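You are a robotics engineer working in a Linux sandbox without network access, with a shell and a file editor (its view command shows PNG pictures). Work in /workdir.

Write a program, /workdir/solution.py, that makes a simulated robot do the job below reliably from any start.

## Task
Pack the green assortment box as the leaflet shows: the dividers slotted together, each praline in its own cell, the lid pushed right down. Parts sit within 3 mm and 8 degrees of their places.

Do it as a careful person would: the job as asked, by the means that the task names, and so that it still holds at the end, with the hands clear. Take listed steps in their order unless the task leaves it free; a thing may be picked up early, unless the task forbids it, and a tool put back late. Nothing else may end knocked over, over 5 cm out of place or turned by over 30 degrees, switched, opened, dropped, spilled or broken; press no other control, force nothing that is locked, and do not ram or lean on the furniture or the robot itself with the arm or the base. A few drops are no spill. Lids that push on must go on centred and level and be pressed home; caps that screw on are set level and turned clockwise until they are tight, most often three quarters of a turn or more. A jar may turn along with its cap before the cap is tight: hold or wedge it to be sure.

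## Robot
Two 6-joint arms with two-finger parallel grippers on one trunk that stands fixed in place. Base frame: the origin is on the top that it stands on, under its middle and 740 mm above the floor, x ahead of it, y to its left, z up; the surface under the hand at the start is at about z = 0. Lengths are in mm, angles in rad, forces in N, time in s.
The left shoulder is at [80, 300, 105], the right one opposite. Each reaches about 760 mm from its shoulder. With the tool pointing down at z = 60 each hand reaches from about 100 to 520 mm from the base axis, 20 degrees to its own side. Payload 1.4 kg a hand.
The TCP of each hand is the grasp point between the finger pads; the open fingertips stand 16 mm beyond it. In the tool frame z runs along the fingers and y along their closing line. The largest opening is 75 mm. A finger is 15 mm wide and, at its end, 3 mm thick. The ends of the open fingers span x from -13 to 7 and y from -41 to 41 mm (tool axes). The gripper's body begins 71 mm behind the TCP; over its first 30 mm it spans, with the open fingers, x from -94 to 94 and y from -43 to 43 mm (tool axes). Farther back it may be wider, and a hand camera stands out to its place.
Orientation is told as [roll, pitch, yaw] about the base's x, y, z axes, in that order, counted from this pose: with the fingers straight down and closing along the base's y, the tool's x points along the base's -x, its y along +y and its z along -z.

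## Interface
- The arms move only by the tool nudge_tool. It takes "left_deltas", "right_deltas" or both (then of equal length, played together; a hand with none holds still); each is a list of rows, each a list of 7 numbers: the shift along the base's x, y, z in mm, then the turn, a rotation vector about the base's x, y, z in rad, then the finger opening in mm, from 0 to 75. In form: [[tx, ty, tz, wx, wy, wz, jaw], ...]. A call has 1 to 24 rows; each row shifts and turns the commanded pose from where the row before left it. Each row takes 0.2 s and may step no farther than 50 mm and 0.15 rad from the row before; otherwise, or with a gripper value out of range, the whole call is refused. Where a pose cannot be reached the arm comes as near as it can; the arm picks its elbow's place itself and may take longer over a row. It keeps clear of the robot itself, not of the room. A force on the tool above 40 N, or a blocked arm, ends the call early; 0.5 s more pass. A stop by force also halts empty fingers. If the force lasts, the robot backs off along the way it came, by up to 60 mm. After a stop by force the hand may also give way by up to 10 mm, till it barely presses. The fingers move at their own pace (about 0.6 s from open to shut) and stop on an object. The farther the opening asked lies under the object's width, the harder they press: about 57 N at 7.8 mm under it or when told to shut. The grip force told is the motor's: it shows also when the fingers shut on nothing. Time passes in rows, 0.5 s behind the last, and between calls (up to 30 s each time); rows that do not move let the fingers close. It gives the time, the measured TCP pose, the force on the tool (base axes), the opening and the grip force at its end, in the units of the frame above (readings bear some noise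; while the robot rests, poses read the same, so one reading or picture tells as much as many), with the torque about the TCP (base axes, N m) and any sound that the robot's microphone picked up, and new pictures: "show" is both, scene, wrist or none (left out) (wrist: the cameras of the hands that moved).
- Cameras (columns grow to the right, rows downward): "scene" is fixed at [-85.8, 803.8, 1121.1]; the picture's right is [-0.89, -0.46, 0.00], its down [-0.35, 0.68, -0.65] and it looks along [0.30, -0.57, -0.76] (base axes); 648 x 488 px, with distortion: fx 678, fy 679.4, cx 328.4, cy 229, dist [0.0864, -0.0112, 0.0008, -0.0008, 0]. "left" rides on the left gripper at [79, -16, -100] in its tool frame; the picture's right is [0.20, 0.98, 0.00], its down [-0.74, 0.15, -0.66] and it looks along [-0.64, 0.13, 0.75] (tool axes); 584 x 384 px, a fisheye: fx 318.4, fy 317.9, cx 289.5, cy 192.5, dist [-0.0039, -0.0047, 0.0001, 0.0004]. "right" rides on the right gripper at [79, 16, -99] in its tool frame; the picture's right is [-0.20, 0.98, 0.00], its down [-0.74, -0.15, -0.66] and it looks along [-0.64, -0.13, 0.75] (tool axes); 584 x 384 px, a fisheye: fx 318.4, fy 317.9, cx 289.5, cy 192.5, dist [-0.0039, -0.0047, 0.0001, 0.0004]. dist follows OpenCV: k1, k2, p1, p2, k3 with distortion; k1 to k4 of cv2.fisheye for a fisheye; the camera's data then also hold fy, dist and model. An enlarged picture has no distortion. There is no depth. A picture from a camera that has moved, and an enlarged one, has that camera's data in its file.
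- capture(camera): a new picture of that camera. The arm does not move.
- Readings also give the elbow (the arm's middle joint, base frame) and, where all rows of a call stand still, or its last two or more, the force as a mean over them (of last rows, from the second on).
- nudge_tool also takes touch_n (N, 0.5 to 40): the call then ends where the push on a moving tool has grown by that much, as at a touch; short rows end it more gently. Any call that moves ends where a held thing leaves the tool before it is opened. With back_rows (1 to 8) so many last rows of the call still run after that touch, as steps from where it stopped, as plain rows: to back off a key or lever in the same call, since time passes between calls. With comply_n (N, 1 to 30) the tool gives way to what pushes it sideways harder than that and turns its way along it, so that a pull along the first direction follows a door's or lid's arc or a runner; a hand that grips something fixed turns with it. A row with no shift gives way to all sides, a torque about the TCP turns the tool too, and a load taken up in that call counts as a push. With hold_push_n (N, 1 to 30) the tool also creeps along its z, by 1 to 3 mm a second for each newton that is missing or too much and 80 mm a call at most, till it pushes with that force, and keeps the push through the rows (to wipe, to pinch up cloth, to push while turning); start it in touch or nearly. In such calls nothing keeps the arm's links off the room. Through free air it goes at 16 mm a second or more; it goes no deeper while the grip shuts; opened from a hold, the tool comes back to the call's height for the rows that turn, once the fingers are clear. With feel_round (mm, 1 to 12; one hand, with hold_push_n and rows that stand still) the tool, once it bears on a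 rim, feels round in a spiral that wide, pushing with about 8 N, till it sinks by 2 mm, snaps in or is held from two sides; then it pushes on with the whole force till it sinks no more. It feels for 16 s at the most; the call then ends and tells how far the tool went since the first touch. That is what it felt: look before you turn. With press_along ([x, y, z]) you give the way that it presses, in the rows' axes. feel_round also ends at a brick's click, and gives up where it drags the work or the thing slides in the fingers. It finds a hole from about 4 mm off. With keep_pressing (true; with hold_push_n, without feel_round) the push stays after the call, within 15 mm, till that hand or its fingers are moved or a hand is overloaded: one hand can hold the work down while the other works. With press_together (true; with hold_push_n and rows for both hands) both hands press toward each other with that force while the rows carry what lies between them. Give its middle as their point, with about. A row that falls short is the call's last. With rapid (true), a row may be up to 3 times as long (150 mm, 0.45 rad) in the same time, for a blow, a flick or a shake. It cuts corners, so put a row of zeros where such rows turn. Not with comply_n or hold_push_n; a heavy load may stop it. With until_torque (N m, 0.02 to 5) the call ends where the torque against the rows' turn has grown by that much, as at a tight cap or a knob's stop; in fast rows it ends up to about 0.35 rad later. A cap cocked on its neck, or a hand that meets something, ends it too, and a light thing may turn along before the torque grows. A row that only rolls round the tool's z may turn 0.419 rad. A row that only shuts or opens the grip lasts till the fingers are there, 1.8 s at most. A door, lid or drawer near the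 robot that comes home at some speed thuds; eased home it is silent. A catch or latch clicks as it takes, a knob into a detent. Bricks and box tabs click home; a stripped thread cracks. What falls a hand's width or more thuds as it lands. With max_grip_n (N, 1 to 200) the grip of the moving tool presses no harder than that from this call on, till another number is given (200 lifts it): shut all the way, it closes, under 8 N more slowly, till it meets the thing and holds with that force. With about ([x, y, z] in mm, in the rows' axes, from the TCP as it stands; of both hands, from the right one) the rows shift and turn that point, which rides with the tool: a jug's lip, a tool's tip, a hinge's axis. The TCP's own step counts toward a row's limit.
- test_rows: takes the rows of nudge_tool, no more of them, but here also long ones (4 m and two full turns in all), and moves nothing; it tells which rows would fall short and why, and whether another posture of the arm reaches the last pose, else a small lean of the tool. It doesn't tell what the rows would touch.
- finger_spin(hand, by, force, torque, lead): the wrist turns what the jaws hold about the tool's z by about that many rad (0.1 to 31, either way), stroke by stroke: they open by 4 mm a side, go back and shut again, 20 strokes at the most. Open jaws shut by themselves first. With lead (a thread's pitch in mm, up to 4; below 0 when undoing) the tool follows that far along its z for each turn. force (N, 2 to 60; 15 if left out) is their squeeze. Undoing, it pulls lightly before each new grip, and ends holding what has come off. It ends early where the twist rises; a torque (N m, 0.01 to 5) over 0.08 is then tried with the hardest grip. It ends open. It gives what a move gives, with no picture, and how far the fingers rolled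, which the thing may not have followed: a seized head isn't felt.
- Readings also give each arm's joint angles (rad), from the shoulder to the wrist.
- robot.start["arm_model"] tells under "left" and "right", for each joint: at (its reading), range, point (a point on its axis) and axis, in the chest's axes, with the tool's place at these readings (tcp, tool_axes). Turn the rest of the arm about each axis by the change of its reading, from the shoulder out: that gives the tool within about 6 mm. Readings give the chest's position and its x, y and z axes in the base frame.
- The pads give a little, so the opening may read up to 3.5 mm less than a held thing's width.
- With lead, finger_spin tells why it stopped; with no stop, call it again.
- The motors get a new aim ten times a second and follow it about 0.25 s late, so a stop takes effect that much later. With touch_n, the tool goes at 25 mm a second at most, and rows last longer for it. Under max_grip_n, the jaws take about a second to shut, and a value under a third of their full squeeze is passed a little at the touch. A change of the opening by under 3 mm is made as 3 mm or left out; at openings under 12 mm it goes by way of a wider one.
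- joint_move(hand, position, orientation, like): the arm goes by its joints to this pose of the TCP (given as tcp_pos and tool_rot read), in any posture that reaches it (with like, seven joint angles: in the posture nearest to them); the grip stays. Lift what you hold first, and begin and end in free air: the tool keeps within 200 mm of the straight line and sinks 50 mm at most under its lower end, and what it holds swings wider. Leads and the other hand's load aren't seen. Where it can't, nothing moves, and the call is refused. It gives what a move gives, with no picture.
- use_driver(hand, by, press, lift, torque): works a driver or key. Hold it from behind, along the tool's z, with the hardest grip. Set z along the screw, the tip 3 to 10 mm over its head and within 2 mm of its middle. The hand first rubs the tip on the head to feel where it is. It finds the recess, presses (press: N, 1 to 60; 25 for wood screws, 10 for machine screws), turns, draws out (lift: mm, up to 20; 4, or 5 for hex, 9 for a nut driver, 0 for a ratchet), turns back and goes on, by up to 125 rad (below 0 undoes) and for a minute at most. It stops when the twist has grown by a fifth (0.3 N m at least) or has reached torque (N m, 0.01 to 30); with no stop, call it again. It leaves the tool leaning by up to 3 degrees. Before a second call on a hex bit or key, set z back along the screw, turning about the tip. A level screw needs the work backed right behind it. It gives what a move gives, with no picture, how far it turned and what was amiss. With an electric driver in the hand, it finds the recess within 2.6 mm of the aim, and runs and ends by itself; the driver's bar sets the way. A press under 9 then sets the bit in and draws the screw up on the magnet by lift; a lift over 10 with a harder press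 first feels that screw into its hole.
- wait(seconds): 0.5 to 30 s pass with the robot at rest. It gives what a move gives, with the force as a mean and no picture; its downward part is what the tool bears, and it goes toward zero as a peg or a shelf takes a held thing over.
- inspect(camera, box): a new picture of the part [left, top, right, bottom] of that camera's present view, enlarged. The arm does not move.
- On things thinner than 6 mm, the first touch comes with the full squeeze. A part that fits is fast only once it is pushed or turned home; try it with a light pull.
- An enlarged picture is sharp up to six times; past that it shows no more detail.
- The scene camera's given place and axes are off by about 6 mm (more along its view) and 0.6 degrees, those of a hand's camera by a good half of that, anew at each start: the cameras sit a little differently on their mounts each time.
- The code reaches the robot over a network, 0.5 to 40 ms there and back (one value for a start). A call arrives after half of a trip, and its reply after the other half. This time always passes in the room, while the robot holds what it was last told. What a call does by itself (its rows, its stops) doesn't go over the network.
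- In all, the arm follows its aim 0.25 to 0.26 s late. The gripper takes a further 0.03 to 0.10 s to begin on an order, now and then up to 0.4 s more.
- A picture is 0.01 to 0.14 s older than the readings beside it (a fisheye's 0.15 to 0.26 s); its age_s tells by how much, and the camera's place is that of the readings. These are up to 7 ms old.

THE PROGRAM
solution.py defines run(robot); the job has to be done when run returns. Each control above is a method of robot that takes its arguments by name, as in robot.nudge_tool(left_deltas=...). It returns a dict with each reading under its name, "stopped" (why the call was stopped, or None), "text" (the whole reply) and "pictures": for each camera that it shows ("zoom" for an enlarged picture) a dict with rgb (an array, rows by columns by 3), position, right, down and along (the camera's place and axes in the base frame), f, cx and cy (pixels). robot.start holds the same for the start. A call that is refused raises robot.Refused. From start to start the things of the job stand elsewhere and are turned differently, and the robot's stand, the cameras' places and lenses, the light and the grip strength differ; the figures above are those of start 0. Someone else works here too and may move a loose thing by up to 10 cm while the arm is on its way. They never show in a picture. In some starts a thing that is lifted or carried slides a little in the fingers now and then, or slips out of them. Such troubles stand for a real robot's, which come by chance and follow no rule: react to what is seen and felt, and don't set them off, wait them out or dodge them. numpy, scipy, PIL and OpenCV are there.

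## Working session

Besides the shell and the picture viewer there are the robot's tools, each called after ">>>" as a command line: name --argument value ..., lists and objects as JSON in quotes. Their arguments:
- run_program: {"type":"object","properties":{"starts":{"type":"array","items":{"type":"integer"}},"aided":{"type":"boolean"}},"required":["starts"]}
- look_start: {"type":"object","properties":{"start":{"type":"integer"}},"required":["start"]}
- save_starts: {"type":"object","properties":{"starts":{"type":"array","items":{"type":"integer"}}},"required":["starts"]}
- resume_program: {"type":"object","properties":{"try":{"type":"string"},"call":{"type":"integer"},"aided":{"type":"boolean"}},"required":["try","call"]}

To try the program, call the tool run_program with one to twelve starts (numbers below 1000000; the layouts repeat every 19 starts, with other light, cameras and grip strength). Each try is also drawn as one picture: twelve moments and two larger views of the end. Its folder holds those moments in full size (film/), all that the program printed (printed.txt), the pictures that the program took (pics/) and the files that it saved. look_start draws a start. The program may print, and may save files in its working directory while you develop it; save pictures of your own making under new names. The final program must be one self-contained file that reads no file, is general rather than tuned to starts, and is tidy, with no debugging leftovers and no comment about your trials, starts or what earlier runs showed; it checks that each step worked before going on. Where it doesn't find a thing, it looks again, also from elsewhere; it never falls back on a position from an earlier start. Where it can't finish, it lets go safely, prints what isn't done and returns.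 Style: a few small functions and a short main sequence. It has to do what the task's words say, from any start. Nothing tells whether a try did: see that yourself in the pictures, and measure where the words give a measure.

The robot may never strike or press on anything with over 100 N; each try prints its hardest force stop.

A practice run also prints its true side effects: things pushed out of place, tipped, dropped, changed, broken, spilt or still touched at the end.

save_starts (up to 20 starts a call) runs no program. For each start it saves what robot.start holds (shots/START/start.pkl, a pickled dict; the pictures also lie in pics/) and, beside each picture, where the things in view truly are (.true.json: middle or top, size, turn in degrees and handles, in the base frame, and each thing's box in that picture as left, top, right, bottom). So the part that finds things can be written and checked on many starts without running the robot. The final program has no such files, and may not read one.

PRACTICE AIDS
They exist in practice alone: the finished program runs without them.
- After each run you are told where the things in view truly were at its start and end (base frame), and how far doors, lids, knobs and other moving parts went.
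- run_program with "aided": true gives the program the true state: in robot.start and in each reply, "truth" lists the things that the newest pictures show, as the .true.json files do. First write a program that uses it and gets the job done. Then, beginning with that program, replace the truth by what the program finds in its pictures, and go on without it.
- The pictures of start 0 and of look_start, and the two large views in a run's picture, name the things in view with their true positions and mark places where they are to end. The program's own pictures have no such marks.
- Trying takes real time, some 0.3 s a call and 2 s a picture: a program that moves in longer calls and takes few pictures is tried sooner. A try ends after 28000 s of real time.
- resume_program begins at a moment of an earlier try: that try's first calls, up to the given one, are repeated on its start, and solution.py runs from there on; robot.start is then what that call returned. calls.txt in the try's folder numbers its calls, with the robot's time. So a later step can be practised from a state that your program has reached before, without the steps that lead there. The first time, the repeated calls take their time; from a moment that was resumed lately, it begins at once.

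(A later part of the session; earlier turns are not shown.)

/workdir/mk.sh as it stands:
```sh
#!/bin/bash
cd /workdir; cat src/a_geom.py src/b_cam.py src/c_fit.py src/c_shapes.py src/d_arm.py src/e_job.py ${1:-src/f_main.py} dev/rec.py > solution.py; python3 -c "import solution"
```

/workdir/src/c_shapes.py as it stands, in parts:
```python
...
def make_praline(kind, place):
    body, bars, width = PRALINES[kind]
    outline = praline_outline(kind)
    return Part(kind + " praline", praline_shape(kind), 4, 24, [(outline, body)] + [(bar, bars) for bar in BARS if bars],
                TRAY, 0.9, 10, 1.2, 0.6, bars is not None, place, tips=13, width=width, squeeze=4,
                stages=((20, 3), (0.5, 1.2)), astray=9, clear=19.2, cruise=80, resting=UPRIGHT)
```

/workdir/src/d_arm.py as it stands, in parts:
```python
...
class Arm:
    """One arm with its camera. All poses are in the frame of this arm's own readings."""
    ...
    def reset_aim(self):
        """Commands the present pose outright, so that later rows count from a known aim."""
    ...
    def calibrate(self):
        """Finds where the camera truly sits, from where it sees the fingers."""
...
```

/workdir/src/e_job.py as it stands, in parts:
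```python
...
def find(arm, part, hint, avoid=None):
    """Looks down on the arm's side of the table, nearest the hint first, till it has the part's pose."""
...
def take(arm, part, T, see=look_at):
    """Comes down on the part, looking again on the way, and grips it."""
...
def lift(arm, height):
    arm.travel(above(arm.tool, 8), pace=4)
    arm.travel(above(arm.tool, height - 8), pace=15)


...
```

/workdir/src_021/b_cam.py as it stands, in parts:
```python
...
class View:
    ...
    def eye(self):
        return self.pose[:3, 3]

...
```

>>> resume_program --try "runs/023_start1" --call 562 --aided true

```text
start 1: the program ran to its end; ended at 936 s after 271 calls; force stops 0; side effects: wj violet broken; picture: runs/024_start1/film.png
truly, at the start (base frame, mm): assortment box middle [268.0, 1.0, 11.0], turned 126.0 degrees; long divider middle [311.0, 286.0, 14.0], turned -106.0 degrees; short divider middle [234.0, 308.0, 14.0], turned -106.0 degrees; short divider middle [273.0, 297.0, 14.0], turned -106.0 degrees; dark praline middle [327.0, -233.0, 16.0], turned -72.0 degrees; white praline middle [272.0, -163.0, 16.0], turned -140.0 degrees; raspberry praline middle [316.0, -292.0, 16.0], turned -55.0 degrees; pistachio praline middle [251.0, -281.0, 16.0], turned -106.0 degrees; orange praline middle [337.0, -174.0, 16.0], turned -89.0 degrees; violet praline middle [262.0, -222.0, 16.0], turned -123.0 degrees; assortment box lid middle [425.0, 353.0, 32.0], turned 76.0 degrees; divider rack middle [306.0, 287.0, 5.0], turned -106.0 degrees; praline tray middle [294.0, -227.0, 4.0], turned -100.0 degrees; leaflet middle [546.0, -66.0, 133.0], turned -82.0 degrees; wall rack middle [141.0, 270.0, -182.0], turned -90.0 degrees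; roof rack middle [141.0, -270.0, -182.0], turned -90.0 degrees
truly, at the end (base frame, mm): assortment box middle [268.0, 4.0, 11.0], turned 126.0 degrees; long divider middle [268.0, 4.0, 13.0], turned 126.0 degrees; short divider middle [280.0, -11.0, 13.0], turned 37.0 degrees; short divider middle [257.0, 20.0, 13.0], turned 36.0 degrees; dark praline middle [275.0, -38.0, 16.0], turned 126.0 degrees; white praline middle [252.0, -7.0, 16.0], turned -54.0 degrees; raspberry praline middle [230.0, 24.0, 16.0], turned 126.0 degrees; pistachio praline middle [306.0, -17.0, 16.0], turned -54.0 degrees; orange praline middle [284.0, 16.0, 16.0], turned -54.0 degrees; violet praline middle [262.0, -222.0, 16.0], turned -123.0 degrees; assortment box lid middle [425.0, 354.0, 32.0], turned 75.0 degrees; praline tray middle [294.0, -227.0, 4.0], turned -100.0 degrees; divider rack middle [304.0, 288.0, 5.0], turned -106.0 degrees; roof rack middle [141.0, -270.0, -182.0], turned -90.0 degrees; leaflet middle [546.0, -66.0, 133.0], turned -82.0 degrees; wall rack middle [141.0, 270.0, -182.0], turned -90.0 degrees
ramp 20.1/0S 20.1/0 20.5/0 20.5/0 20.5/0 20.5/0 20.5/0 20.8/0 20.8/0 20.8/0 20.8/0 21.1/0 21.1/0 21.1/0 21.1/0 21.1/0 21.1/0 21.1/0 21.1/0 21.1/0 20.1/0 20.1/0 20.1/0 20.1/0 20.1/0 20.1/0 20.1/0 20.1/0 20.5/0 20.5/0 20.5/0 20.5/0 20.5/0 20.5/0 20.5/0 20.5/0 20.5/0 20.5/0 20.5/0 20.5/0 20.5/0 20.5/0 20.5/0 20.5/0 20.5/0
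direct 20.5/0 20.5/0 20.5/0 20.5/0 20.5/0 20.5/0 20.5/0 20.5/0 20.5/0 20.5/0 20.5/0 20.5/0 20.5/0 20.5/0 20.5/0 20.5/0 20.5/0 20.5/0 20.5/0 20.5/0 20.5/0 20.5/0 20.5/0 20.5/0 20.5/0 20.5/0 20.5/0 20.5/0 20.5/0 20.5/0 20.5/0 20.5/0 20.5/0 20.5/0 20.5/0 20.5/0 20.5/0 20.5/0 20.5/0 20.5/0 20.5/0 20.5/0 20.5/0 20.5/0 20.5/0
```

```bash
cd /workdir; cat > solution.py <<'E'
def run(robot):
    def go(jaws, **k):
        return robot.nudge_tool(right_deltas=[[0, 0, 0, 0, 0, 0, j] for j in jaws], **k)
    def s(o):
        return '%.1f/%.0f%s' % (o['right_finger_gap'], o['right_grasp_force'], 'S' * bool(o['stopped']))
    w = 25.7
    go([w + 11] * 3, max_grip_n=200)
    for under in (-1, 0, 0.5, 1, 1.5, 2, 2.5, 3, 4):
        out = []
        for i in range(6):
            go([w + 11] * 2)
            o = go([w - under])
            o2 = go([w - under] * 3)
            out.append(s(o) + '>' + s(o2))
        print('%.1f' % (w - under), ' '.join(out))
E
```

```text
(no output)
```

>>> resume_program --try "runs/023_start14" --call 427 --aided true

```text
start 14: the program ran to its end; ended at 634 s after 163 calls; force stops 0; side effects: wj pistachio is still touched; picture: runs/025_start14/film.png
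truly, at the start (base frame, mm): assortment box middle [227.0, 57.0, 11.0], turned 171.0 degrees; long divider middle [296.0, 286.0, 14.0], turned -70.0 degrees; short divider middle [221.0, 259.0, 14.0], turned -70.0 degrees; short divider middle [259.0, 272.0, 14.0], turned -70.0 degrees; dark praline middle [338.0, -241.0, 16.0], turned -63.0 degrees; white praline middle [273.0, -181.0, 16.0], turned -131.0 degrees; raspberry praline middle [338.0, -301.0, 16.0], turned -46.0 degrees; pistachio praline middle [272.0, -301.0, 16.0], turned -97.0 degrees; orange praline middle [339.0, -181.0, 16.0], turned -80.0 degrees; violet praline middle [273.0, -241.0, 16.0], turned -114.0 degrees; assortment box lid middle [354.0, 306.0, 35.0], turned -70.0 degrees; divider rack middle [292.0, 284.0, 5.0], turned -70.0 degrees; praline tray middle [305.0, -241.0, 4.0], turned -91.0 degrees; leaflet middle [544.0, -122.0, 133.0], turned -82.0 degrees
truly, at the end (base frame, mm): assortment box middle [227.0, 57.0, 11.0], turned 172.0 degrees; long divider middle [227.0, 56.0, 13.0], turned -8.0 degrees; short divider middle [245.0, 54.0, 13.0], turned -98.0 degrees; short divider middle [208.0, 59.0, 13.0], turned -98.0 degrees; dark praline middle [191.0, 81.0, 16.0], turned -7.0 degrees; white praline middle [230.0, 74.0, 16.0], turned 171.0 degrees; raspberry praline middle [267.0, 70.0, 16.0], turned -9.0 degrees; pistachio praline middle [272.0, -301.0, 16.0], turned -96.0 degrees; orange praline middle [339.0, -181.0, 16.0], turned -80.0 degrees; violet praline middle [273.0, -241.0, 16.0], turned -114.0 degrees; assortment box lid middle [354.0, 306.0, 35.0], turned -70.0 degrees; praline tray middle [305.0, -241.0, 4.0], turned -91.0 degrees; divider rack middle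 [292.0, 284.0, 5.0], turned -70.0 degrees; leaflet middle [544.0, -122.0, 133.0], turned -82.0 degrees
26.7 26.7/0>26.7/0 26.7/0>26.7/0 26.7/0>26.7/0 26.7/0>26.7/0 26.7/0>26.7/0 26.7/0>26.7/0
25.7 25.8/0>25.8/0 25.8/0>25.8/0 25.8/0>25.8/0 25.8/0>25.8/0 25.8/0>25.8/0 25.8/0>25.8/0
25.2 25.8/0>25.8/0 25.8/0>25.8/0 25.8/0>25.8/0 25.8/0>25.8/0 25.8/0>25.8/0 25.8/0>25.8/0
24.7 24.6/0>24.6/0 24.6/0>24.6/0 24.6/0>24.6/0 24.6/0>24.6/0 24.6/0>24.6/0 24.6/0>24.6/0
24.2 24.6/0>24.6/0 24.6/0>24.6/0 24.6/0>24.6/0 24.6/0>24.6/0 24.6/0>24.6/0 24.6/0>24.6/0
23.7 24.2/2>24.2/2 23.0/47>23.0/47 24.2/1>24.2/2 23.7/13>23.7/13 24.2/2>24.2/2 23.0/47>23.0/47
23.2 23.9/6>23.9/5 23.9/5>23.9/6 23.9/5>23.9/5 23.9/5>23.9/5 23.9/5>23.9/5 23.9/5>23.9/5
22.7 23.7/7>23.9/6 23.9/5>23.9/6 23.7/6>23.9/6 23.9/6>23.9/5 23.9/7>23.9/7 23.9/6>23.9/5
21.7 23.7/9>23.7/9 23.7/10>23.7/10 23.7/11>23.7/10 23.7/10>23.7/11 23.7/10>23.7/10 23.7/11>23.7/10
```

```bash
cd /workdir; cat > solution.py <<'E'
def run(robot):
    def go(jaws, **k):
        return robot.nudge_tool(right_deltas=[[0, 0, 0, 0, 0, 0, j] for j in jaws], **k)
    def s(o):
        return '%.1f/%.0f%s' % (o['right_finger_gap'], o['right_grasp_force'], 'S' * bool(o['stopped']))
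    w = 23
    for cap, under, n in ((200, 4, 50), (4, 4, 50), (200, 5, 2), (200, 6, 2), (200, 7, 2), (200, 8, 2), (200, 9, 2), (200, 10, 2)):
        out = []
        for i in range(n):
            go([w + 11] * 2, max_grip_n=cap)
            o = go([w - under] * 2)
            out.append(s(o))
            if o['right_grasp_force'] < 1 and o['right_finger_gap'] < w - 3:
                break
        print(cap, '%.1f' % (w - under), ' '.join(out))
E
```

```text
(no output)
```

>>> resume_program --try "runs/023_start1" --call 562 --aided true

```text
start 1: the program ran to its end; ended at 890 s after 208 calls; force stops 0; side effects: wj violet broken; picture: runs/026_start1/film.png
truly, at the start (base frame, mm): assortment box middle [268.0, 1.0, 11.0], turned 126.0 degrees; long divider middle [311.0, 286.0, 14.0], turned -106.0 degrees; short divider middle [234.0, 308.0, 14.0], turned -106.0 degrees; short divider middle [273.0, 297.0, 14.0], turned -106.0 degrees; dark praline middle [327.0, -233.0, 16.0], turned -72.0 degrees; white praline middle [272.0, -163.0, 16.0], turned -140.0 degrees; raspberry praline middle [316.0, -292.0, 16.0], turned -55.0 degrees; pistachio praline middle [251.0, -281.0, 16.0], turned -106.0 degrees; orange praline middle [337.0, -174.0, 16.0], turned -89.0 degrees; violet praline middle [262.0, -222.0, 16.0], turned -123.0 degrees; assortment box lid middle [425.0, 353.0, 32.0], turned 76.0 degrees; divider rack middle [306.0, 287.0, 5.0], turned -106.0 degrees; praline tray middle [294.0, -227.0, 4.0], turned -100.0 degrees; leaflet middle [546.0, -66.0, 133.0], turned -82.0 degrees; wall rack middle [141.0, 270.0, -182.0], turned -90.0 degrees; roof rack middle [141.0, -270.0, -182.0], turned -90.0 degrees
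truly, at the end (base frame, mm): assortment box middle [268.0, 4.0, 11.0], turned 126.0 degrees; long divider middle [268.0, 4.0, 13.0], turned 126.0 degrees; short divider middle [280.0, -11.0, 13.0], turned 37.0 degrees; short divider middle [257.0, 20.0, 13.0], turned 36.0 degrees; dark praline middle [275.0, -38.0, 16.0], turned 126.0 degrees; white praline middle [252.0, -7.0, 16.0], turned -54.0 degrees; raspberry praline middle [230.0, 24.0, 16.0], turned 126.0 degrees; pistachio praline middle [306.0, -17.0, 16.0], turned -54.0 degrees; orange praline middle [284.0, 16.0, 16.0], turned -54.0 degrees; violet praline middle [261.0, -222.0, 16.0], turned -123.0 degrees; assortment box lid middle [425.0, 354.0, 32.0], turned 75.0 degrees; praline tray middle [294.0, -227.0, 4.0], turned -100.0 degrees; divider rack middle [304.0, 288.0, 5.0], turned -106.0 degrees; roof rack middle [141.0, -270.0, -182.0], turned -90.0 degrees; leaflet middle [546.0, -66.0, 133.0], turned -82.0 degrees; wall rack middle [141.0, 270.0, -182.0], turned -90.0 degrees
200 19.0 20.8/10 20.8/10 20.8/10 20.8/10 20.8/10 20.8/10 20.8/10 20.8/10 20.8/10 20.8/10 20.8/10 20.8/10 20.8/10 20.8/10 20.8/10 20.8/10 20.8/10 20.8/10 20.8/10 20.8/10 20.8/9 20.8/10 20.8/10 20.8/10 20.8/10 20.8/10 20.8/10 20.8/10 20.8/10 20.8/10 20.8/10 20.8/10 20.8/10 20.8/10 20.8/10 20.8/10 20.8/10 20.8/10 20.8/10 20.8/10 20.8/10 20.8/10 20.8/10 20.8/10 20.8/9 20.8/9 20.8/10 20.8/10 20.8/10 20.8/10
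4 19.0 21.7/4 21.4/4 21.4/5 21.1/7 21.7/3 21.7/4 21.4/4 21.4/5 22.0/3 21.1/8 21.1/7 21.1/7 21.1/7 21.7/4 21.7/4 21.4/4 21.4/5 22.0/2 21.7/4 21.4/5 21.7/3 21.1/7 21.7/3 21.4/4 21.1/6 21.7/3 21.7/4 21.4/4 21.1/6 21.7/3 20.8/5 20.5/7 20.5/8 20.5/7 20.5/5 21.1/3 20.5/5 20.1/8 20.1/8 20.5/5 20.1/6 20.1/8 20.1/8 18.6/0S
200 18.0 18.0/1 18.3/1
200 17.0 15.2/4S 16.7/0
200 16.0 15.8/0
200 15.0 14.9/0
200 14.0 14.3/2 13.3/9
200 13.0 10.5/38S 13.3/0
```

```bash
cd /workdir; cat > solution.py <<'E'
def run(robot):
    def go(jaws, **k):
        return robot.nudge_tool(right_deltas=[[0, 0, 0, 0, 0, 0, j] for j in jaws], **k)
    def s(o):
        return '%.1f/%.1f%s' % (o['right_finger_gap'], o['right_grasp_force'], 'S' * bool(o['stopped']))
    w = 23
    for under, n in ((3.7, 6), (3.4, 12), (3.1, 12), (4, 2), (4.5, 3), (5, 3), (4, 1), (5.5, 3), (4, 1), (6, 3), (4, 1), (7, 3), (4, 1), (8, 2)):
        out = []
        for i in range(n):
            go([w + 11] * 2, max_grip_n=200)
            o = go([w - under] * 6)
            out.append(s(o))
        print('%.1f' % (w - under), ' '.join(out))
E
```

```text
(no output)
```

>>> resume_program --try "runs/023_start1" --call 562 --aided true

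```text
start 1: the program ran to its end; ended at 798 s after 106 calls; force stops 0; side effects: wj violet broken; picture: runs/027_start1/film.png
truly, at the start (base frame, mm): assortment box middle [268.0, 1.0, 11.0], turned 126.0 degrees; long divider middle [311.0, 286.0, 14.0], turned -106.0 degrees; short divider middle [234.0, 308.0, 14.0], turned -106.0 degrees; short divider middle [273.0, 297.0, 14.0], turned -106.0 degrees; dark praline middle [327.0, -233.0, 16.0], turned -72.0 degrees; white praline middle [272.0, -163.0, 16.0], turned -140.0 degrees; raspberry praline middle [316.0, -292.0, 16.0], turned -55.0 degrees; pistachio praline middle [251.0, -281.0, 16.0], turned -106.0 degrees; orange praline middle [337.0, -174.0, 16.0], turned -89.0 degrees; violet praline middle [262.0, -222.0, 16.0], turned -123.0 degrees; assortment box lid middle [425.0, 353.0, 32.0], turned 76.0 degrees; divider rack middle [306.0, 287.0, 5.0], turned -106.0 degrees; praline tray middle [294.0, -227.0, 4.0], turned -100.0 degrees; leaflet middle [546.0, -66.0, 133.0], turned -82.0 degrees; wall rack middle [141.0, 270.0, -182.0], turned -90.0 degrees; roof rack middle [141.0, -270.0, -182.0], turned -90.0 degrees
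truly, at the end (base frame, mm): assortment box middle [268.0, 4.0, 11.0], turned 126.0 degrees; long divider middle [268.0, 4.0, 13.0], turned 126.0 degrees; short divider middle [280.0, -11.0, 13.0], turned 37.0 degrees; short divider middle [257.0, 20.0, 13.0], turned 36.0 degrees; dark praline middle [275.0, -38.0, 16.0], turned 126.0 degrees; white praline middle [252.0, -7.0, 16.0], turned -54.0 degrees; raspberry praline middle [230.0, 24.0, 16.0], turned 126.0 degrees; pistachio praline middle [306.0, -17.0, 16.0], turned -54.0 degrees; orange praline middle [284.0, 16.0, 16.0], turned -54.0 degrees; violet praline middle [262.0, -222.0, 16.0], turned -123.0 degrees; assortment box lid middle [425.0, 354.0, 32.0], turned 75.0 degrees; praline tray middle [294.0, -227.0, 4.0], turned -100.0 degrees; divider rack middle [304.0, 288.0, 5.0], turned -106.0 degrees; roof rack middle [141.0, -270.0, -182.0], turned -90.0 degrees; leaflet middle [546.0, -66.0, 133.0], turned -82.0 degrees; wall rack middle [141.0, 270.0, -182.0], turned -90.0 degrees
19.3 20.8/9.7 20.5/10.8 19.2/0.0S 19.2/0.0 19.2/0.0 19.2/0.1
19.6 19.2/0.0 19.2/0.1 19.2/0.1 19.2/0.0 19.2/0.0 19.2/0.2 19.2/0.1 19.2/0.1 19.2/0.1 19.2/0.1 19.2/0.1 19.2/0.1
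19.9 20.1/0.0 20.1/0.1 20.1/0.0 20.1/0.0 20.1/0.0 20.1/0.0 20.1/0.1 20.1/0.0 20.1/0.1 20.1/0.1 20.1/0.1 20.1/0.1
19.0 19.2/0.1 19.2/0.0
18.5 18.3/0.0 18.3/0.1 18.3/0.1
18.0 18.3/0.0 18.3/0.0 18.3/0.0
19.0 19.2/0.1
17.5 17.1/0.1 17.1/0.1 17.1/0.0
19.0 19.2/0.0
17.0 17.1/0.1 17.1/0.1 17.1/0.1
19.0 19.2/0.0
16.0 16.4/0.8 15.2/7.8 16.4/1.0
19.0 19.2/0.1
15.0 11.5/34.6S 14.9/0.1
```

```bash
cd /workdir; cat > dev/m_grip.py <<'E'


def run(robot):
    arm = Arm(robot, "right"); arm.calibrate()
    def go(jaws, **k):
        return robot.nudge_tool(right_deltas=[[0, 0, 0, 0, 0, 0, float(j)] for j in jaws], **k)
    M = [('plain4.2', 200, 11, 4.2, 2), ('plain5', 200, 11, 5, 6), ('cap4', 4, 11, None, 1), ('cap2', 2, 11, None, 1), ('cap4near', 4, 3.5, None, 1)]
    k0 = int(abs(robot.start['right_tcp_pos'][2]) * 10) % 5
    for k, kind in enumerate(("raspberry", "white", "dark", "orange", "violet")):
        part = make_praline(kind, np.eye(4)); w = part.width
        name, cap, start, under, rows = M[(k + k0) % 5]
        T = find(arm, part, np.array([280, -255.]))
        real = arm.fingers
        class Stop(Exception): pass
        def stop(*a): raise Stop
        arm.fingers = stop
        try: take(arm, part, T)
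        except Stop: pass
        except Setback: arm.fingers = real; lift(arm, 30); continue
        arm.fingers = real
        out = []; base = None
        for i in range(50):
            go([w + start] * 2, max_grip_n=cap)
            j = 0 if under is None else w - under
            o = go([j] * rows); o2 = go([j] * 4)
            g, f = o2['right_finger_gap'], o2['right_grasp_force']
            out.append('%.1f/%.0f%s%s' % (g, f, 'S' * bool(o['stopped'] or o2['stopped']), '(%.0f)' % o['right_grasp_force'] * (o['right_grasp_force'] > f + 3)))
            if g < w - 4.1 and g + f / 6 < w - 3: break
        print('one:', name, kind, len(out), out[0], out[-1]); print(name, kind, ' '.join(out))
        go([w + 11] * 3, max_grip_n=200); arm.jaw = w + 11; arm.reset_aim(); lift(arm, 30)
E
./mk.sh dev/m_grip.py
```

```text
(no output)
```

>>> run_program --starts '[10,12,14]' --aided true

```text
start 10: the program ran to its end; ended at 1112 s after 863 calls; force stops 0; side effects: none; picture: runs/028_start10/film.png
truly, at the start (base frame, mm): assortment box middle [267.0, 14.0, 11.0], turned 130.0 degrees; long divider middle [305.0, 285.0, 14.0], turned -116.0 degrees; short divider middle [233.0, 320.0, 14.0], turned -116.0 degrees; short divider middle [269.0, 302.0, 14.0], turned -116.0 degrees; dark praline middle [332.0, -242.0, 16.0], turned -68.0 degrees; white praline middle [273.0, -175.0, 16.0], turned -136.0 degrees; raspberry praline middle [326.0, -302.0, 16.0], turned -51.0 degrees; pistachio praline middle [260.0, -294.0, 16.0], turned -102.0 degrees; orange praline middle [339.0, -182.0, 16.0], turned -85.0 degrees; violet praline middle [267.0, -235.0, 16.0], turned -119.0 degrees; assortment box lid middle [360.0, 259.0,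 35.0], turned -116.0 degrees; divider rack middle [301.0, 287.0, 5.0], turned -116.0 degrees; praline tray middle [300.0, -238.0, 4.0], turned -96.0 degrees; leaflet middle [511.0, -85.0, 133.0], turned -89.0 degrees
truly, at the end (base frame, mm): assortment box middle [267.0, 14.0, 11.0], turned 130.0 degrees; long divider middle [305.0, 285.0, 14.0], turned -116.0 degrees; short divider middle [233.0, 320.0, 14.0], turned -116.0 degrees; short divider middle [269.0, 302.0, 14.0], turned -116.0 degrees; dark praline middle [334.0, -241.0, 16.0], turned -67.0 degrees; white praline middle [274.0, -175.0, 16.0], turned -136.0 degrees; raspberry praline middle [328.0, -302.0, 16.0], turned -51.0 degrees; pistachio praline middle [260.0, -294.0, 16.0], turned -102.0 degrees; orange praline middle [341.0, -182.0, 16.0], turned -85.0 degrees; violet praline middle [268.0, -234.0, 16.0], turned -120.0 degrees; assortment box lid middle [360.0, 259.0, 35.0], turned -116.0 degrees; praline tray middle [300.0, -238.0, 4.0], turned -96.0 degrees; divider rack middle [301.0, 287.0, 5.0], turned -116.0 degrees; leaflet middle [511.0, -85.0, 133.0], turned -89.0 degrees; pillar rack middle [141.0, -270.0, -342.0], turned -90.0 degrees
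one: plain5 raspberry 50 20.6/16 20.9/11
one: cap4 white 50 25.7/4 24.0/6
one: cap2 dark 50 22.6/4 20.4/5
one: cap4near orange 50 24.5/4 23.5/5
one: plain4.2 violet 50 20.6/11 20.6/10

start 12: the program ran to its end; ended at 751 s after 579 calls; force stops 0; side effects: wj raspberry broken; wj violet broken; picture: runs/028_start12/film.png
truly, at the start (base frame, mm): assortment box middle [304.0, 2.0, 11.0], turned -47.0 degrees; long divider middle [297.0, 266.0, 14.0], turned -100.0 degrees; short divider middle [219.0, 280.0, 14.0], turned -100.0 degrees; short divider middle [258.0, 273.0, 14.0], turned -100.0 degrees; dark praline middle [339.0, -245.0, 16.0], turned -62.0 degrees; white praline middle [273.0, -185.0, 16.0], turned -130.0 degrees; raspberry praline middle [339.0, -305.0, 16.0], turned -45.0 degrees; pistachio praline middle [273.0, -305.0, 16.0], turned -96.0 degrees; orange praline middle [339.0, -185.0, 16.0], turned -79.0 degrees; violet praline middle [273.0, -245.0, 16.0], turned -113.0 degrees; assortment box lid middle [403.0, 298.0, 34.0], turned -161.0 degrees; divider rack middle [292.0, 267.0, 5.0], turned -100.0 degrees; praline tray middle [306.0, -245.0, 4.0], turned -90.0 degrees; leaflet middle [568.0, -22.0, 133.0], turned -90.0 degrees
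truly, at the end (base frame, mm): assortment box middle [304.0, 2.0, 11.0], turned -47.0 degrees; long divider middle [297.0, 266.0, 14.0], turned -100.0 degrees; short divider middle [219.0, 280.0, 14.0], turned -100.0 degrees; short divider middle [258.0, 273.0, 14.0], turned -100.0 degrees; dark praline middle [342.0, -244.0, 16.0], turned -60.0 degrees; white praline middle [274.0, -185.0, 16.0], turned -129.0 degrees; raspberry praline middle [339.0, -305.0, 16.0], turned -44.0 degrees; pistachio praline middle [273.0, -305.0, 16.0], turned -96.0 degrees; orange praline middle [341.0, -184.0, 16.0], turned -79.0 degrees; violet praline middle [274.0, -245.0, 16.0], turned -113.0 degrees; assortment box lid middle [403.0, 298.0, 34.0], turned -161.0 degrees; praline tray middle [306.0, -245.0, 4.0], turned -90.0 degrees; divider rack middle [292.0, 267.0, 5.0], turned -100.0 degrees; leaflet middle [568.0, -22.0, 133.0], turned -90.0 degrees
one: plain5 raspberry 1 18.4/0S 18.4/0S
one: cap4 white 50 25.9/3 23.9/4
one: cap2 dark 50 22.7/4 20.9/6
one: cap4near orange 49 24.1/6 21.8/6(12)
one: plain4.2 violet 3 20.2/12 18.4/0S

start 14: the program ran to its end; ended at 938 s after 720 calls; force stops 0; side effects: wj orange broken; picture: runs/028_start14/film.png
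truly, at the start (base frame, mm): assortment box middle [227.0, 57.0, 11.0], turned 171.0 degrees; long divider middle [296.0, 286.0, 14.0], turned -70.0 degrees; short divider middle [221.0, 259.0, 14.0], turned -70.0 degrees; short divider middle [259.0, 272.0, 14.0], turned -70.0 degrees; dark praline middle [338.0, -241.0, 16.0], turned -63.0 degrees; white praline middle [273.0, -181.0, 16.0], turned -131.0 degrees; raspberry praline middle [338.0, -301.0, 16.0], turned -46.0 degrees; pistachio praline middle [272.0, -301.0, 16.0], turned -97.0 degrees; orange praline middle [339.0, -181.0, 16.0], turned -80.0 degrees; violet praline middle [273.0, -241.0, 16.0], turned -114.0 degrees; assortment box lid middle [354.0, 306.0, 35.0], turned -70.0 degrees; divider rack middle [292.0, 284.0, 5.0], turned -70.0 degrees; praline tray middle [305.0, -241.0, 4.0], turned -91.0 degrees; leaflet middle [544.0, -122.0, 133.0], turned -82.0 degrees
truly, at the end (base frame, mm): assortment box middle [227.0, 57.0, 11.0], turned 171.0 degrees; long divider middle [296.0, 286.0, 14.0], turned -70.0 degrees; short divider middle [221.0, 259.0, 14.0], turned -70.0 degrees; short divider middle [259.0, 272.0, 14.0], turned -70.0 degrees; dark praline middle [339.0, -243.0, 16.0], turned -62.0 degrees; white praline middle [272.0, -180.0, 16.0], turned -130.0 degrees; raspberry praline middle [340.0, -302.0, 16.0], turned -45.0 degrees; pistachio praline middle [272.0, -301.0, 16.0], turned -97.0 degrees; orange praline middle [338.0, -182.0, 16.0], turned -80.0 degrees; violet praline middle [275.0, -242.0, 16.0], turned -114.0 degrees; assortment box lid middle [354.0, 306.0, 35.0], turned -70.0 degrees; praline tray middle [305.0, -241.0, 4.0], turned -91.0 degrees; divider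 rack middle [292.0, 284.0, 5.0], turned -70.0 degrees; leaflet middle [544.0, -122.0, 133.0], turned -82.0 degrees
one: plain5 raspberry 50 20.5/12 20.7/10
one: cap4 white 50 25.3/4 23.5/7
one: cap2 dark 50 23.0/3 20.0/5
one: cap4near orange 2 23.9/5 20.9/5(16)
one: plain4.2 violet 50 20.7/10 20.7/10
```

```bash
cd /workdir && ls && ls src dev runs | head -120 && wc -l src/* && cat mk.sh
```

```text
dev
mk.sh
pics
runs
shots
solution.py
src
src_019
src_021
start0
tmp
dev:
an1.py
an2.py
an3.py
an4.py
an5.py
an6.py
an7.py
base.py
col.py
d_arm_old.py
ed.py
fit.py
g.py
g2.py
lay.py
lib.py
m.py
m_grip.py
m_lid.py
m_settle.py
mont.py
plot.py
rec.py
s.sh
slides.py
t1.py
t10.py
t11.py
t12.py
t13.py
t14.py
t15.py
t16.py
t17.py
t18.py
t2.py
t3.py
t4.py
t5.py
t6.py
t7.py
t8.py
t9.py
taps.py
taps2.py
taps3.py
v.py
ws.py
z.py

runs:
002_start7
003_start7
004_start10
004_start14
004_start16
004_start6
005_start0
006_start0
007_start0
008_start0
009_start1
010_start14
011_start11
012_start3
013_start3
014_start3
015_start2
015_start3
016_start11
016_start3
017_start3
017_start5
018_start1
018_start12
018_start3
019_start0
019_start1
019_start3
019_start4
020_start0
020_start1
020_start3
020_start4
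021_start0
021_start3
021_start4
021_start6
022_start0
022_start2
022_start3
022_start4
022_start5
022_start7
022_start8
022_start9
023_start1
023_start10
023_start11
023_start12
023_start13
023_start14
023_start15
023_start16
023_start17
023_start18
023_start9
024_start1
025_start14
026_start1
027_start1
028_start10
028_start12
028_start14

src:
a_geom.py
b_cam.py
c_fit.py
   68 src/a_geom.py
   53 src/b_cam.py
  176 src/c_fit.py
  188 src/c_shapes.py
  200 src/d_arm.py
  303 src/e_job.py
   82 src/f_main.py
 1070 total
#!/bin/bash
cd /workdir; cat src/a_geom.py src/b_cam.py src/c_fit.py src/c_shapes.py src/d_arm.py src/e_job.py ${1:-src/f_main.py} dev/rec.py > solution.py; python3 -c "import solution"
```

```bash
cd /workdir && cat src/d_arm.py
```

```text
# ---------------------------------------------------------------- arms

PLAY = np.array([10, 28, 20, 23, 19, 15]) * 1e-3    # how far a joint's command must lead before it moves
LEAN = np.array([0, -2, -7, 1, 0, 0]) * 1e-3        # where the middle of that play lies, under the arm's weight
YIELD = np.array([.33, .55, .5, .45, .35, .42])     # the share of a short further lead that it then follows
WEIGHT = np.array([1, 1, .6, 30, 30, 50])           # mm of miss for each mm and rad
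NEAR_SIDE = 290
TIP = 16


class Setback(Exception):
    """A step failed and can be tried again."""


class Trouble(Exception):
    """The job can't go on."""


class Arm:
    """One arm with its camera. All poses are in the frame of this arm's own readings."""

    def __init__(self, robot, side):
        self.robot, self.side = robot, side
        model = robot.start["arm_model"][side]
        chest = np.array(robot.start["chest position"])
        joints = [j for j, axis in enumerate(model["axis"]) if norm(axis) > 0.5]
        self.home = np.array(model["at"])[joints]
        self.limits = np.array(model["range"])[joints].T + [[0.005], [-0.005]]
        self.pivots = np.array(model["point"])[joints] + chest
        self.axes = unit(np.array(model["axis"])[joints])
        self.home_pose = pose(model["tcp"] + chest, Rotation.from_matrix(np.array(model["tool_axes"]).T).as_rotvec())
        self.breakaway = 1.4 * PLAY + [-LEAN, LEAN]
        self.jaw, self.load, self.held, self.source = 75.0, None, None, None
        self.read(robot.start)
        self.lens = View(robot.start["pictures"][side])
        self.mount = inv(self.tool) @ self.lens.pose

    def forward(self, q):
        T, pivots, axes = np.eye(4), [], []
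        for pivot, axis, angle in zip(self.pivots, self.axes, q - self.home):
            pivots.append(apply(T, pivot))
            axes.append(T[:3, :3] @ axis)
            T = T @ pose(pivot, axis * angle) @ pose(-pivot)
        T = T @ self.home_pose
        return T, np.vstack([np.cross(axes, T[:3, 3] - pivots).T, np.transpose(axes)])

    def bearing(self, point):
        return np.arctan2(*(point[:2] - self.pivots[0, :2])[::-1])

    def joints_for(self, T, spare=1.5 * PLAY):
        """Joint angles for a pose. Where a joint's range ends, the tool leans and keeps its position."""
        low, high = self.limits + [spare, -spare]
        q = np.r_[self.bearing(T[:3, 3]) * self.axes[0, 2], self.home[1:5], self.wrist(T) * self.axes[5, 2]]
        q = np.clip(q, low, high)
        for _ in range(30):
            here, jacobian = self.forward(q)
            miss, jacobian = between(here, T) * REACH_MM, jacobian * REACH_MM[:, None]
            wanted = q + np.linalg.lstsq(jacobian, miss, rcond=None)[0]
            blocked = (q <= low) & (wanted < low) | (q >= high) & (wanted > high)
            step = np.linalg.lstsq(jacobian * ~blocked, miss, rcond=None)[0]
            q = np.clip(q + step / max(1, abs(step).max() / 0.5), low, high)
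            if abs(step).max() < 1e-4:
                break
        return q

    def read(self, reply):
        self.reply = reply
        turn = Rotation.from_euler("xyz", reply[self.side + "_tool_rot"]).as_rotvec()
        self.tool = pose(reply[self.side + "_tcp_pos"], turn) @ DOWN
        self.q = self.joints_for(self.tool, -5 * PLAY)
        self.gap = reply[self.side + "_finger_gap"]

    def holds(self, part, force):
        return self.reply[self.side + "_grasp_force"] > force and max(part.width - 9, 0.35) < self.gap < part.width + 3

    def nudge(self, rows, **options):
        rows = [[*map(float, row), float(self.jaw)] for row in rows]
        self.read(self.robot.nudge_tool(**{self.side + "_deltas": rows}, **options))

    def reset_aim(self):
        """Commands the present pose outright, so that later rows count from a known aim."""
        for _ in range(4):
            self.aim = self.tool
            with suppress(self.robot.Refused):
                return self.read(self.robot.joint_move(
                    hand=self.side, position=self.reply[self.side + "_tcp_pos"],
                    orientation=self.reply[self.side + "_tool_rot"], like=self.reply[self.side + "_joint angles"]))
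            self.nudge([(15, 0, 15, 0, 0, 0)])
        raise Trouble(f"the {self.side} arm is stuck")

    def play(self, path, **options):
        rows = []
        for q in path:
            T = self.forward(np.clip(q, *self.limits))[0]
            step = between(self.aim, T)
            count = int(max(norm(step[:3]) / 49, norm(step[3:]) / 0.148)) + 1
            rows += [step / count] * count
            self.aim = T
        for first in range(0, len(rows), 24):
            self.nudge(rows[first:first + 24], **options)
            halted = self.reply["stopped"] or "out of reach" in self.reply["text"]
            if halted:
                note("stopped", self)
                self.reset_aim()
            if self.load and not self.holds(self.load, 1):
                self.load = None
                raise Setback("the fingers hold nothing")
            if halted:
                return False
        return True

    @property
    def slack(self):
        """The offset of the joints' commands at which they rest most safely."""
        return (self.breakaway[1] - self.breakaway[0]) / 2

    def travel(self, *goals, pace=28):
        """Through the poses, each joint's command leading by its play."""
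        path, q = [], self.q
        for goal in goals:
            start, q = q, self.joints_for(goal)
            count = int(max(norm(self.forward(q)[1][:3] @ (q - start)) / pace, abs(q - start).max() / 0.12)) + 1
            lead = LEAN / 2 + 0.85 * PLAY * np.clip((q - start) / 0.004, -1, 1)
            path += list(np.linspace(start, q, count + 1)[1:] + lead)
        return self.play(path + [path[-1], q + LEAN])

    def settle(self, goal, within, taps=8):
        """Taps the joints toward a near pose, learning how hard a tap each one needs."""
        if norm(between(self.tool, goal) * WEIGHT) > 7:
            self.travel(goal, pace=10)
        target = self.joints_for(goal)
        for _ in range(taps):
            start, jacobian = self.q, self.forward(self.q)[1] * WEIGHT[:, None]
            wish = (target - start) * (abs(target - start) * norm(jacobian, axis=0) > 0.4 * within)
            if norm(jacobian @ (target - start)) < within or not wish.any():
                break
            which = (wish > 0).astype(int), np.arange(6)
            tap = np.sign(wish) * (self.breakaway[which] + np.minimum(0.8 * abs(wish) / YIELD, 2 * PLAY))
            rest = self.slack + np.clip(wish, -PLAY, PLAY) / 2
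            if not self.play([start + np.where(wish, tap, rest), start + rest]):
                break
            short = (0.8 * wish - (self.q - start)) * np.sign(wish) / YIELD
            self.breakaway[which] = np.clip(self.breakaway[which] + np.clip(0.35 * short, -0.15 * PLAY, 0.15 * PLAY),
                                            0.6 * PLAY, 2.3 * PLAY)

    def fly(self, goal):
        """Up clear of everything, across by the near side of the table, and down to the goal."""
        step = between(self.tool, goal)
        if norm(step[:2]) < 25 and abs(step[5]) < 0.3:
            return self.travel(goal)
        cruise = self.load.cruise if self.load else CRUISE
        path = [above(T, max(cruise - T[2, 3], 0)) for T in (self.tool, goal)]
        if abs(step[1]) > 120:
            halfway = self.forward(np.mean([self.joints_for(T) for T in path], axis=0))[0]
            path.insert(1, flat(min(NEAR_SIDE - halfway[0, 3], 0)) @ halfway)
        return self.travel(*path, goal)

    def fingers(self, opening, squeeze=20):
        self.jaw = opening
        self.play([self.q + self.slack] * 6, max_grip_n=squeeze)

    def press(self, force):
        self.nudge(np.zeros((15, 6)), hold_push_n=force, press_along=[0, 0, -1])
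        note("pressed", self.tool[:3, 3], self.reply[self.side + "_contact_force"])
        self.reset_aim()

    def wrist(self, T):
        """How far the tool at this pose is turned against the arm."""
        return (yaw_of(T @ DOWN) - self.bearing(T[:3, 3]) + np.pi) % (2 * np.pi) - np.pi

    def reach(self, spot):
        return norm(spot - self.pivots[0, :2])

    def look(self, points=None):
        """The whole view of the hand's camera, or an enlargement of the part that shows these points."""
        self.lens.pose = self.tool @ self.mount
        if points is None:
            picture = self.robot.capture(camera=self.side)["pictures"][self.side]
        else:
            pixels = self.lens.pixels(points)
            corner = np.clip(pixels.min(0) - 25, 0, self.lens.size - 60)
            box = np.r_[corner, np.clip(pixels.max(0) + 25, corner + 60, self.lens.size)]
            picture = self.robot.inspect(camera=self.side, box=[int(v) for v in box])["pictures"]["zoom"]
        view = View(picture)
        view.pose, view.screens = self.lens.pose, [(finger_shape(self.gap), self.tool, 0.8)]
        note("look", self, view)
        return view

    def calibrate(self):
        """Finds where the camera truly sits, from where it sees the fingers."""
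        self.reset_aim()
        fingers = finger_shape(self.gap)
        view = self.look(apply(self.tool, fingers.points))
        view.screens = []
        seen = best_fit(fingers, self.tool, [view], (3, 3, 3, .005, .005, .005), 0.5)
        if seen is None:
            raise Trouble(f"the {self.side} camera does not show the fingers")
        self.mount = inv(seen) @ self.tool @ self.mount
```

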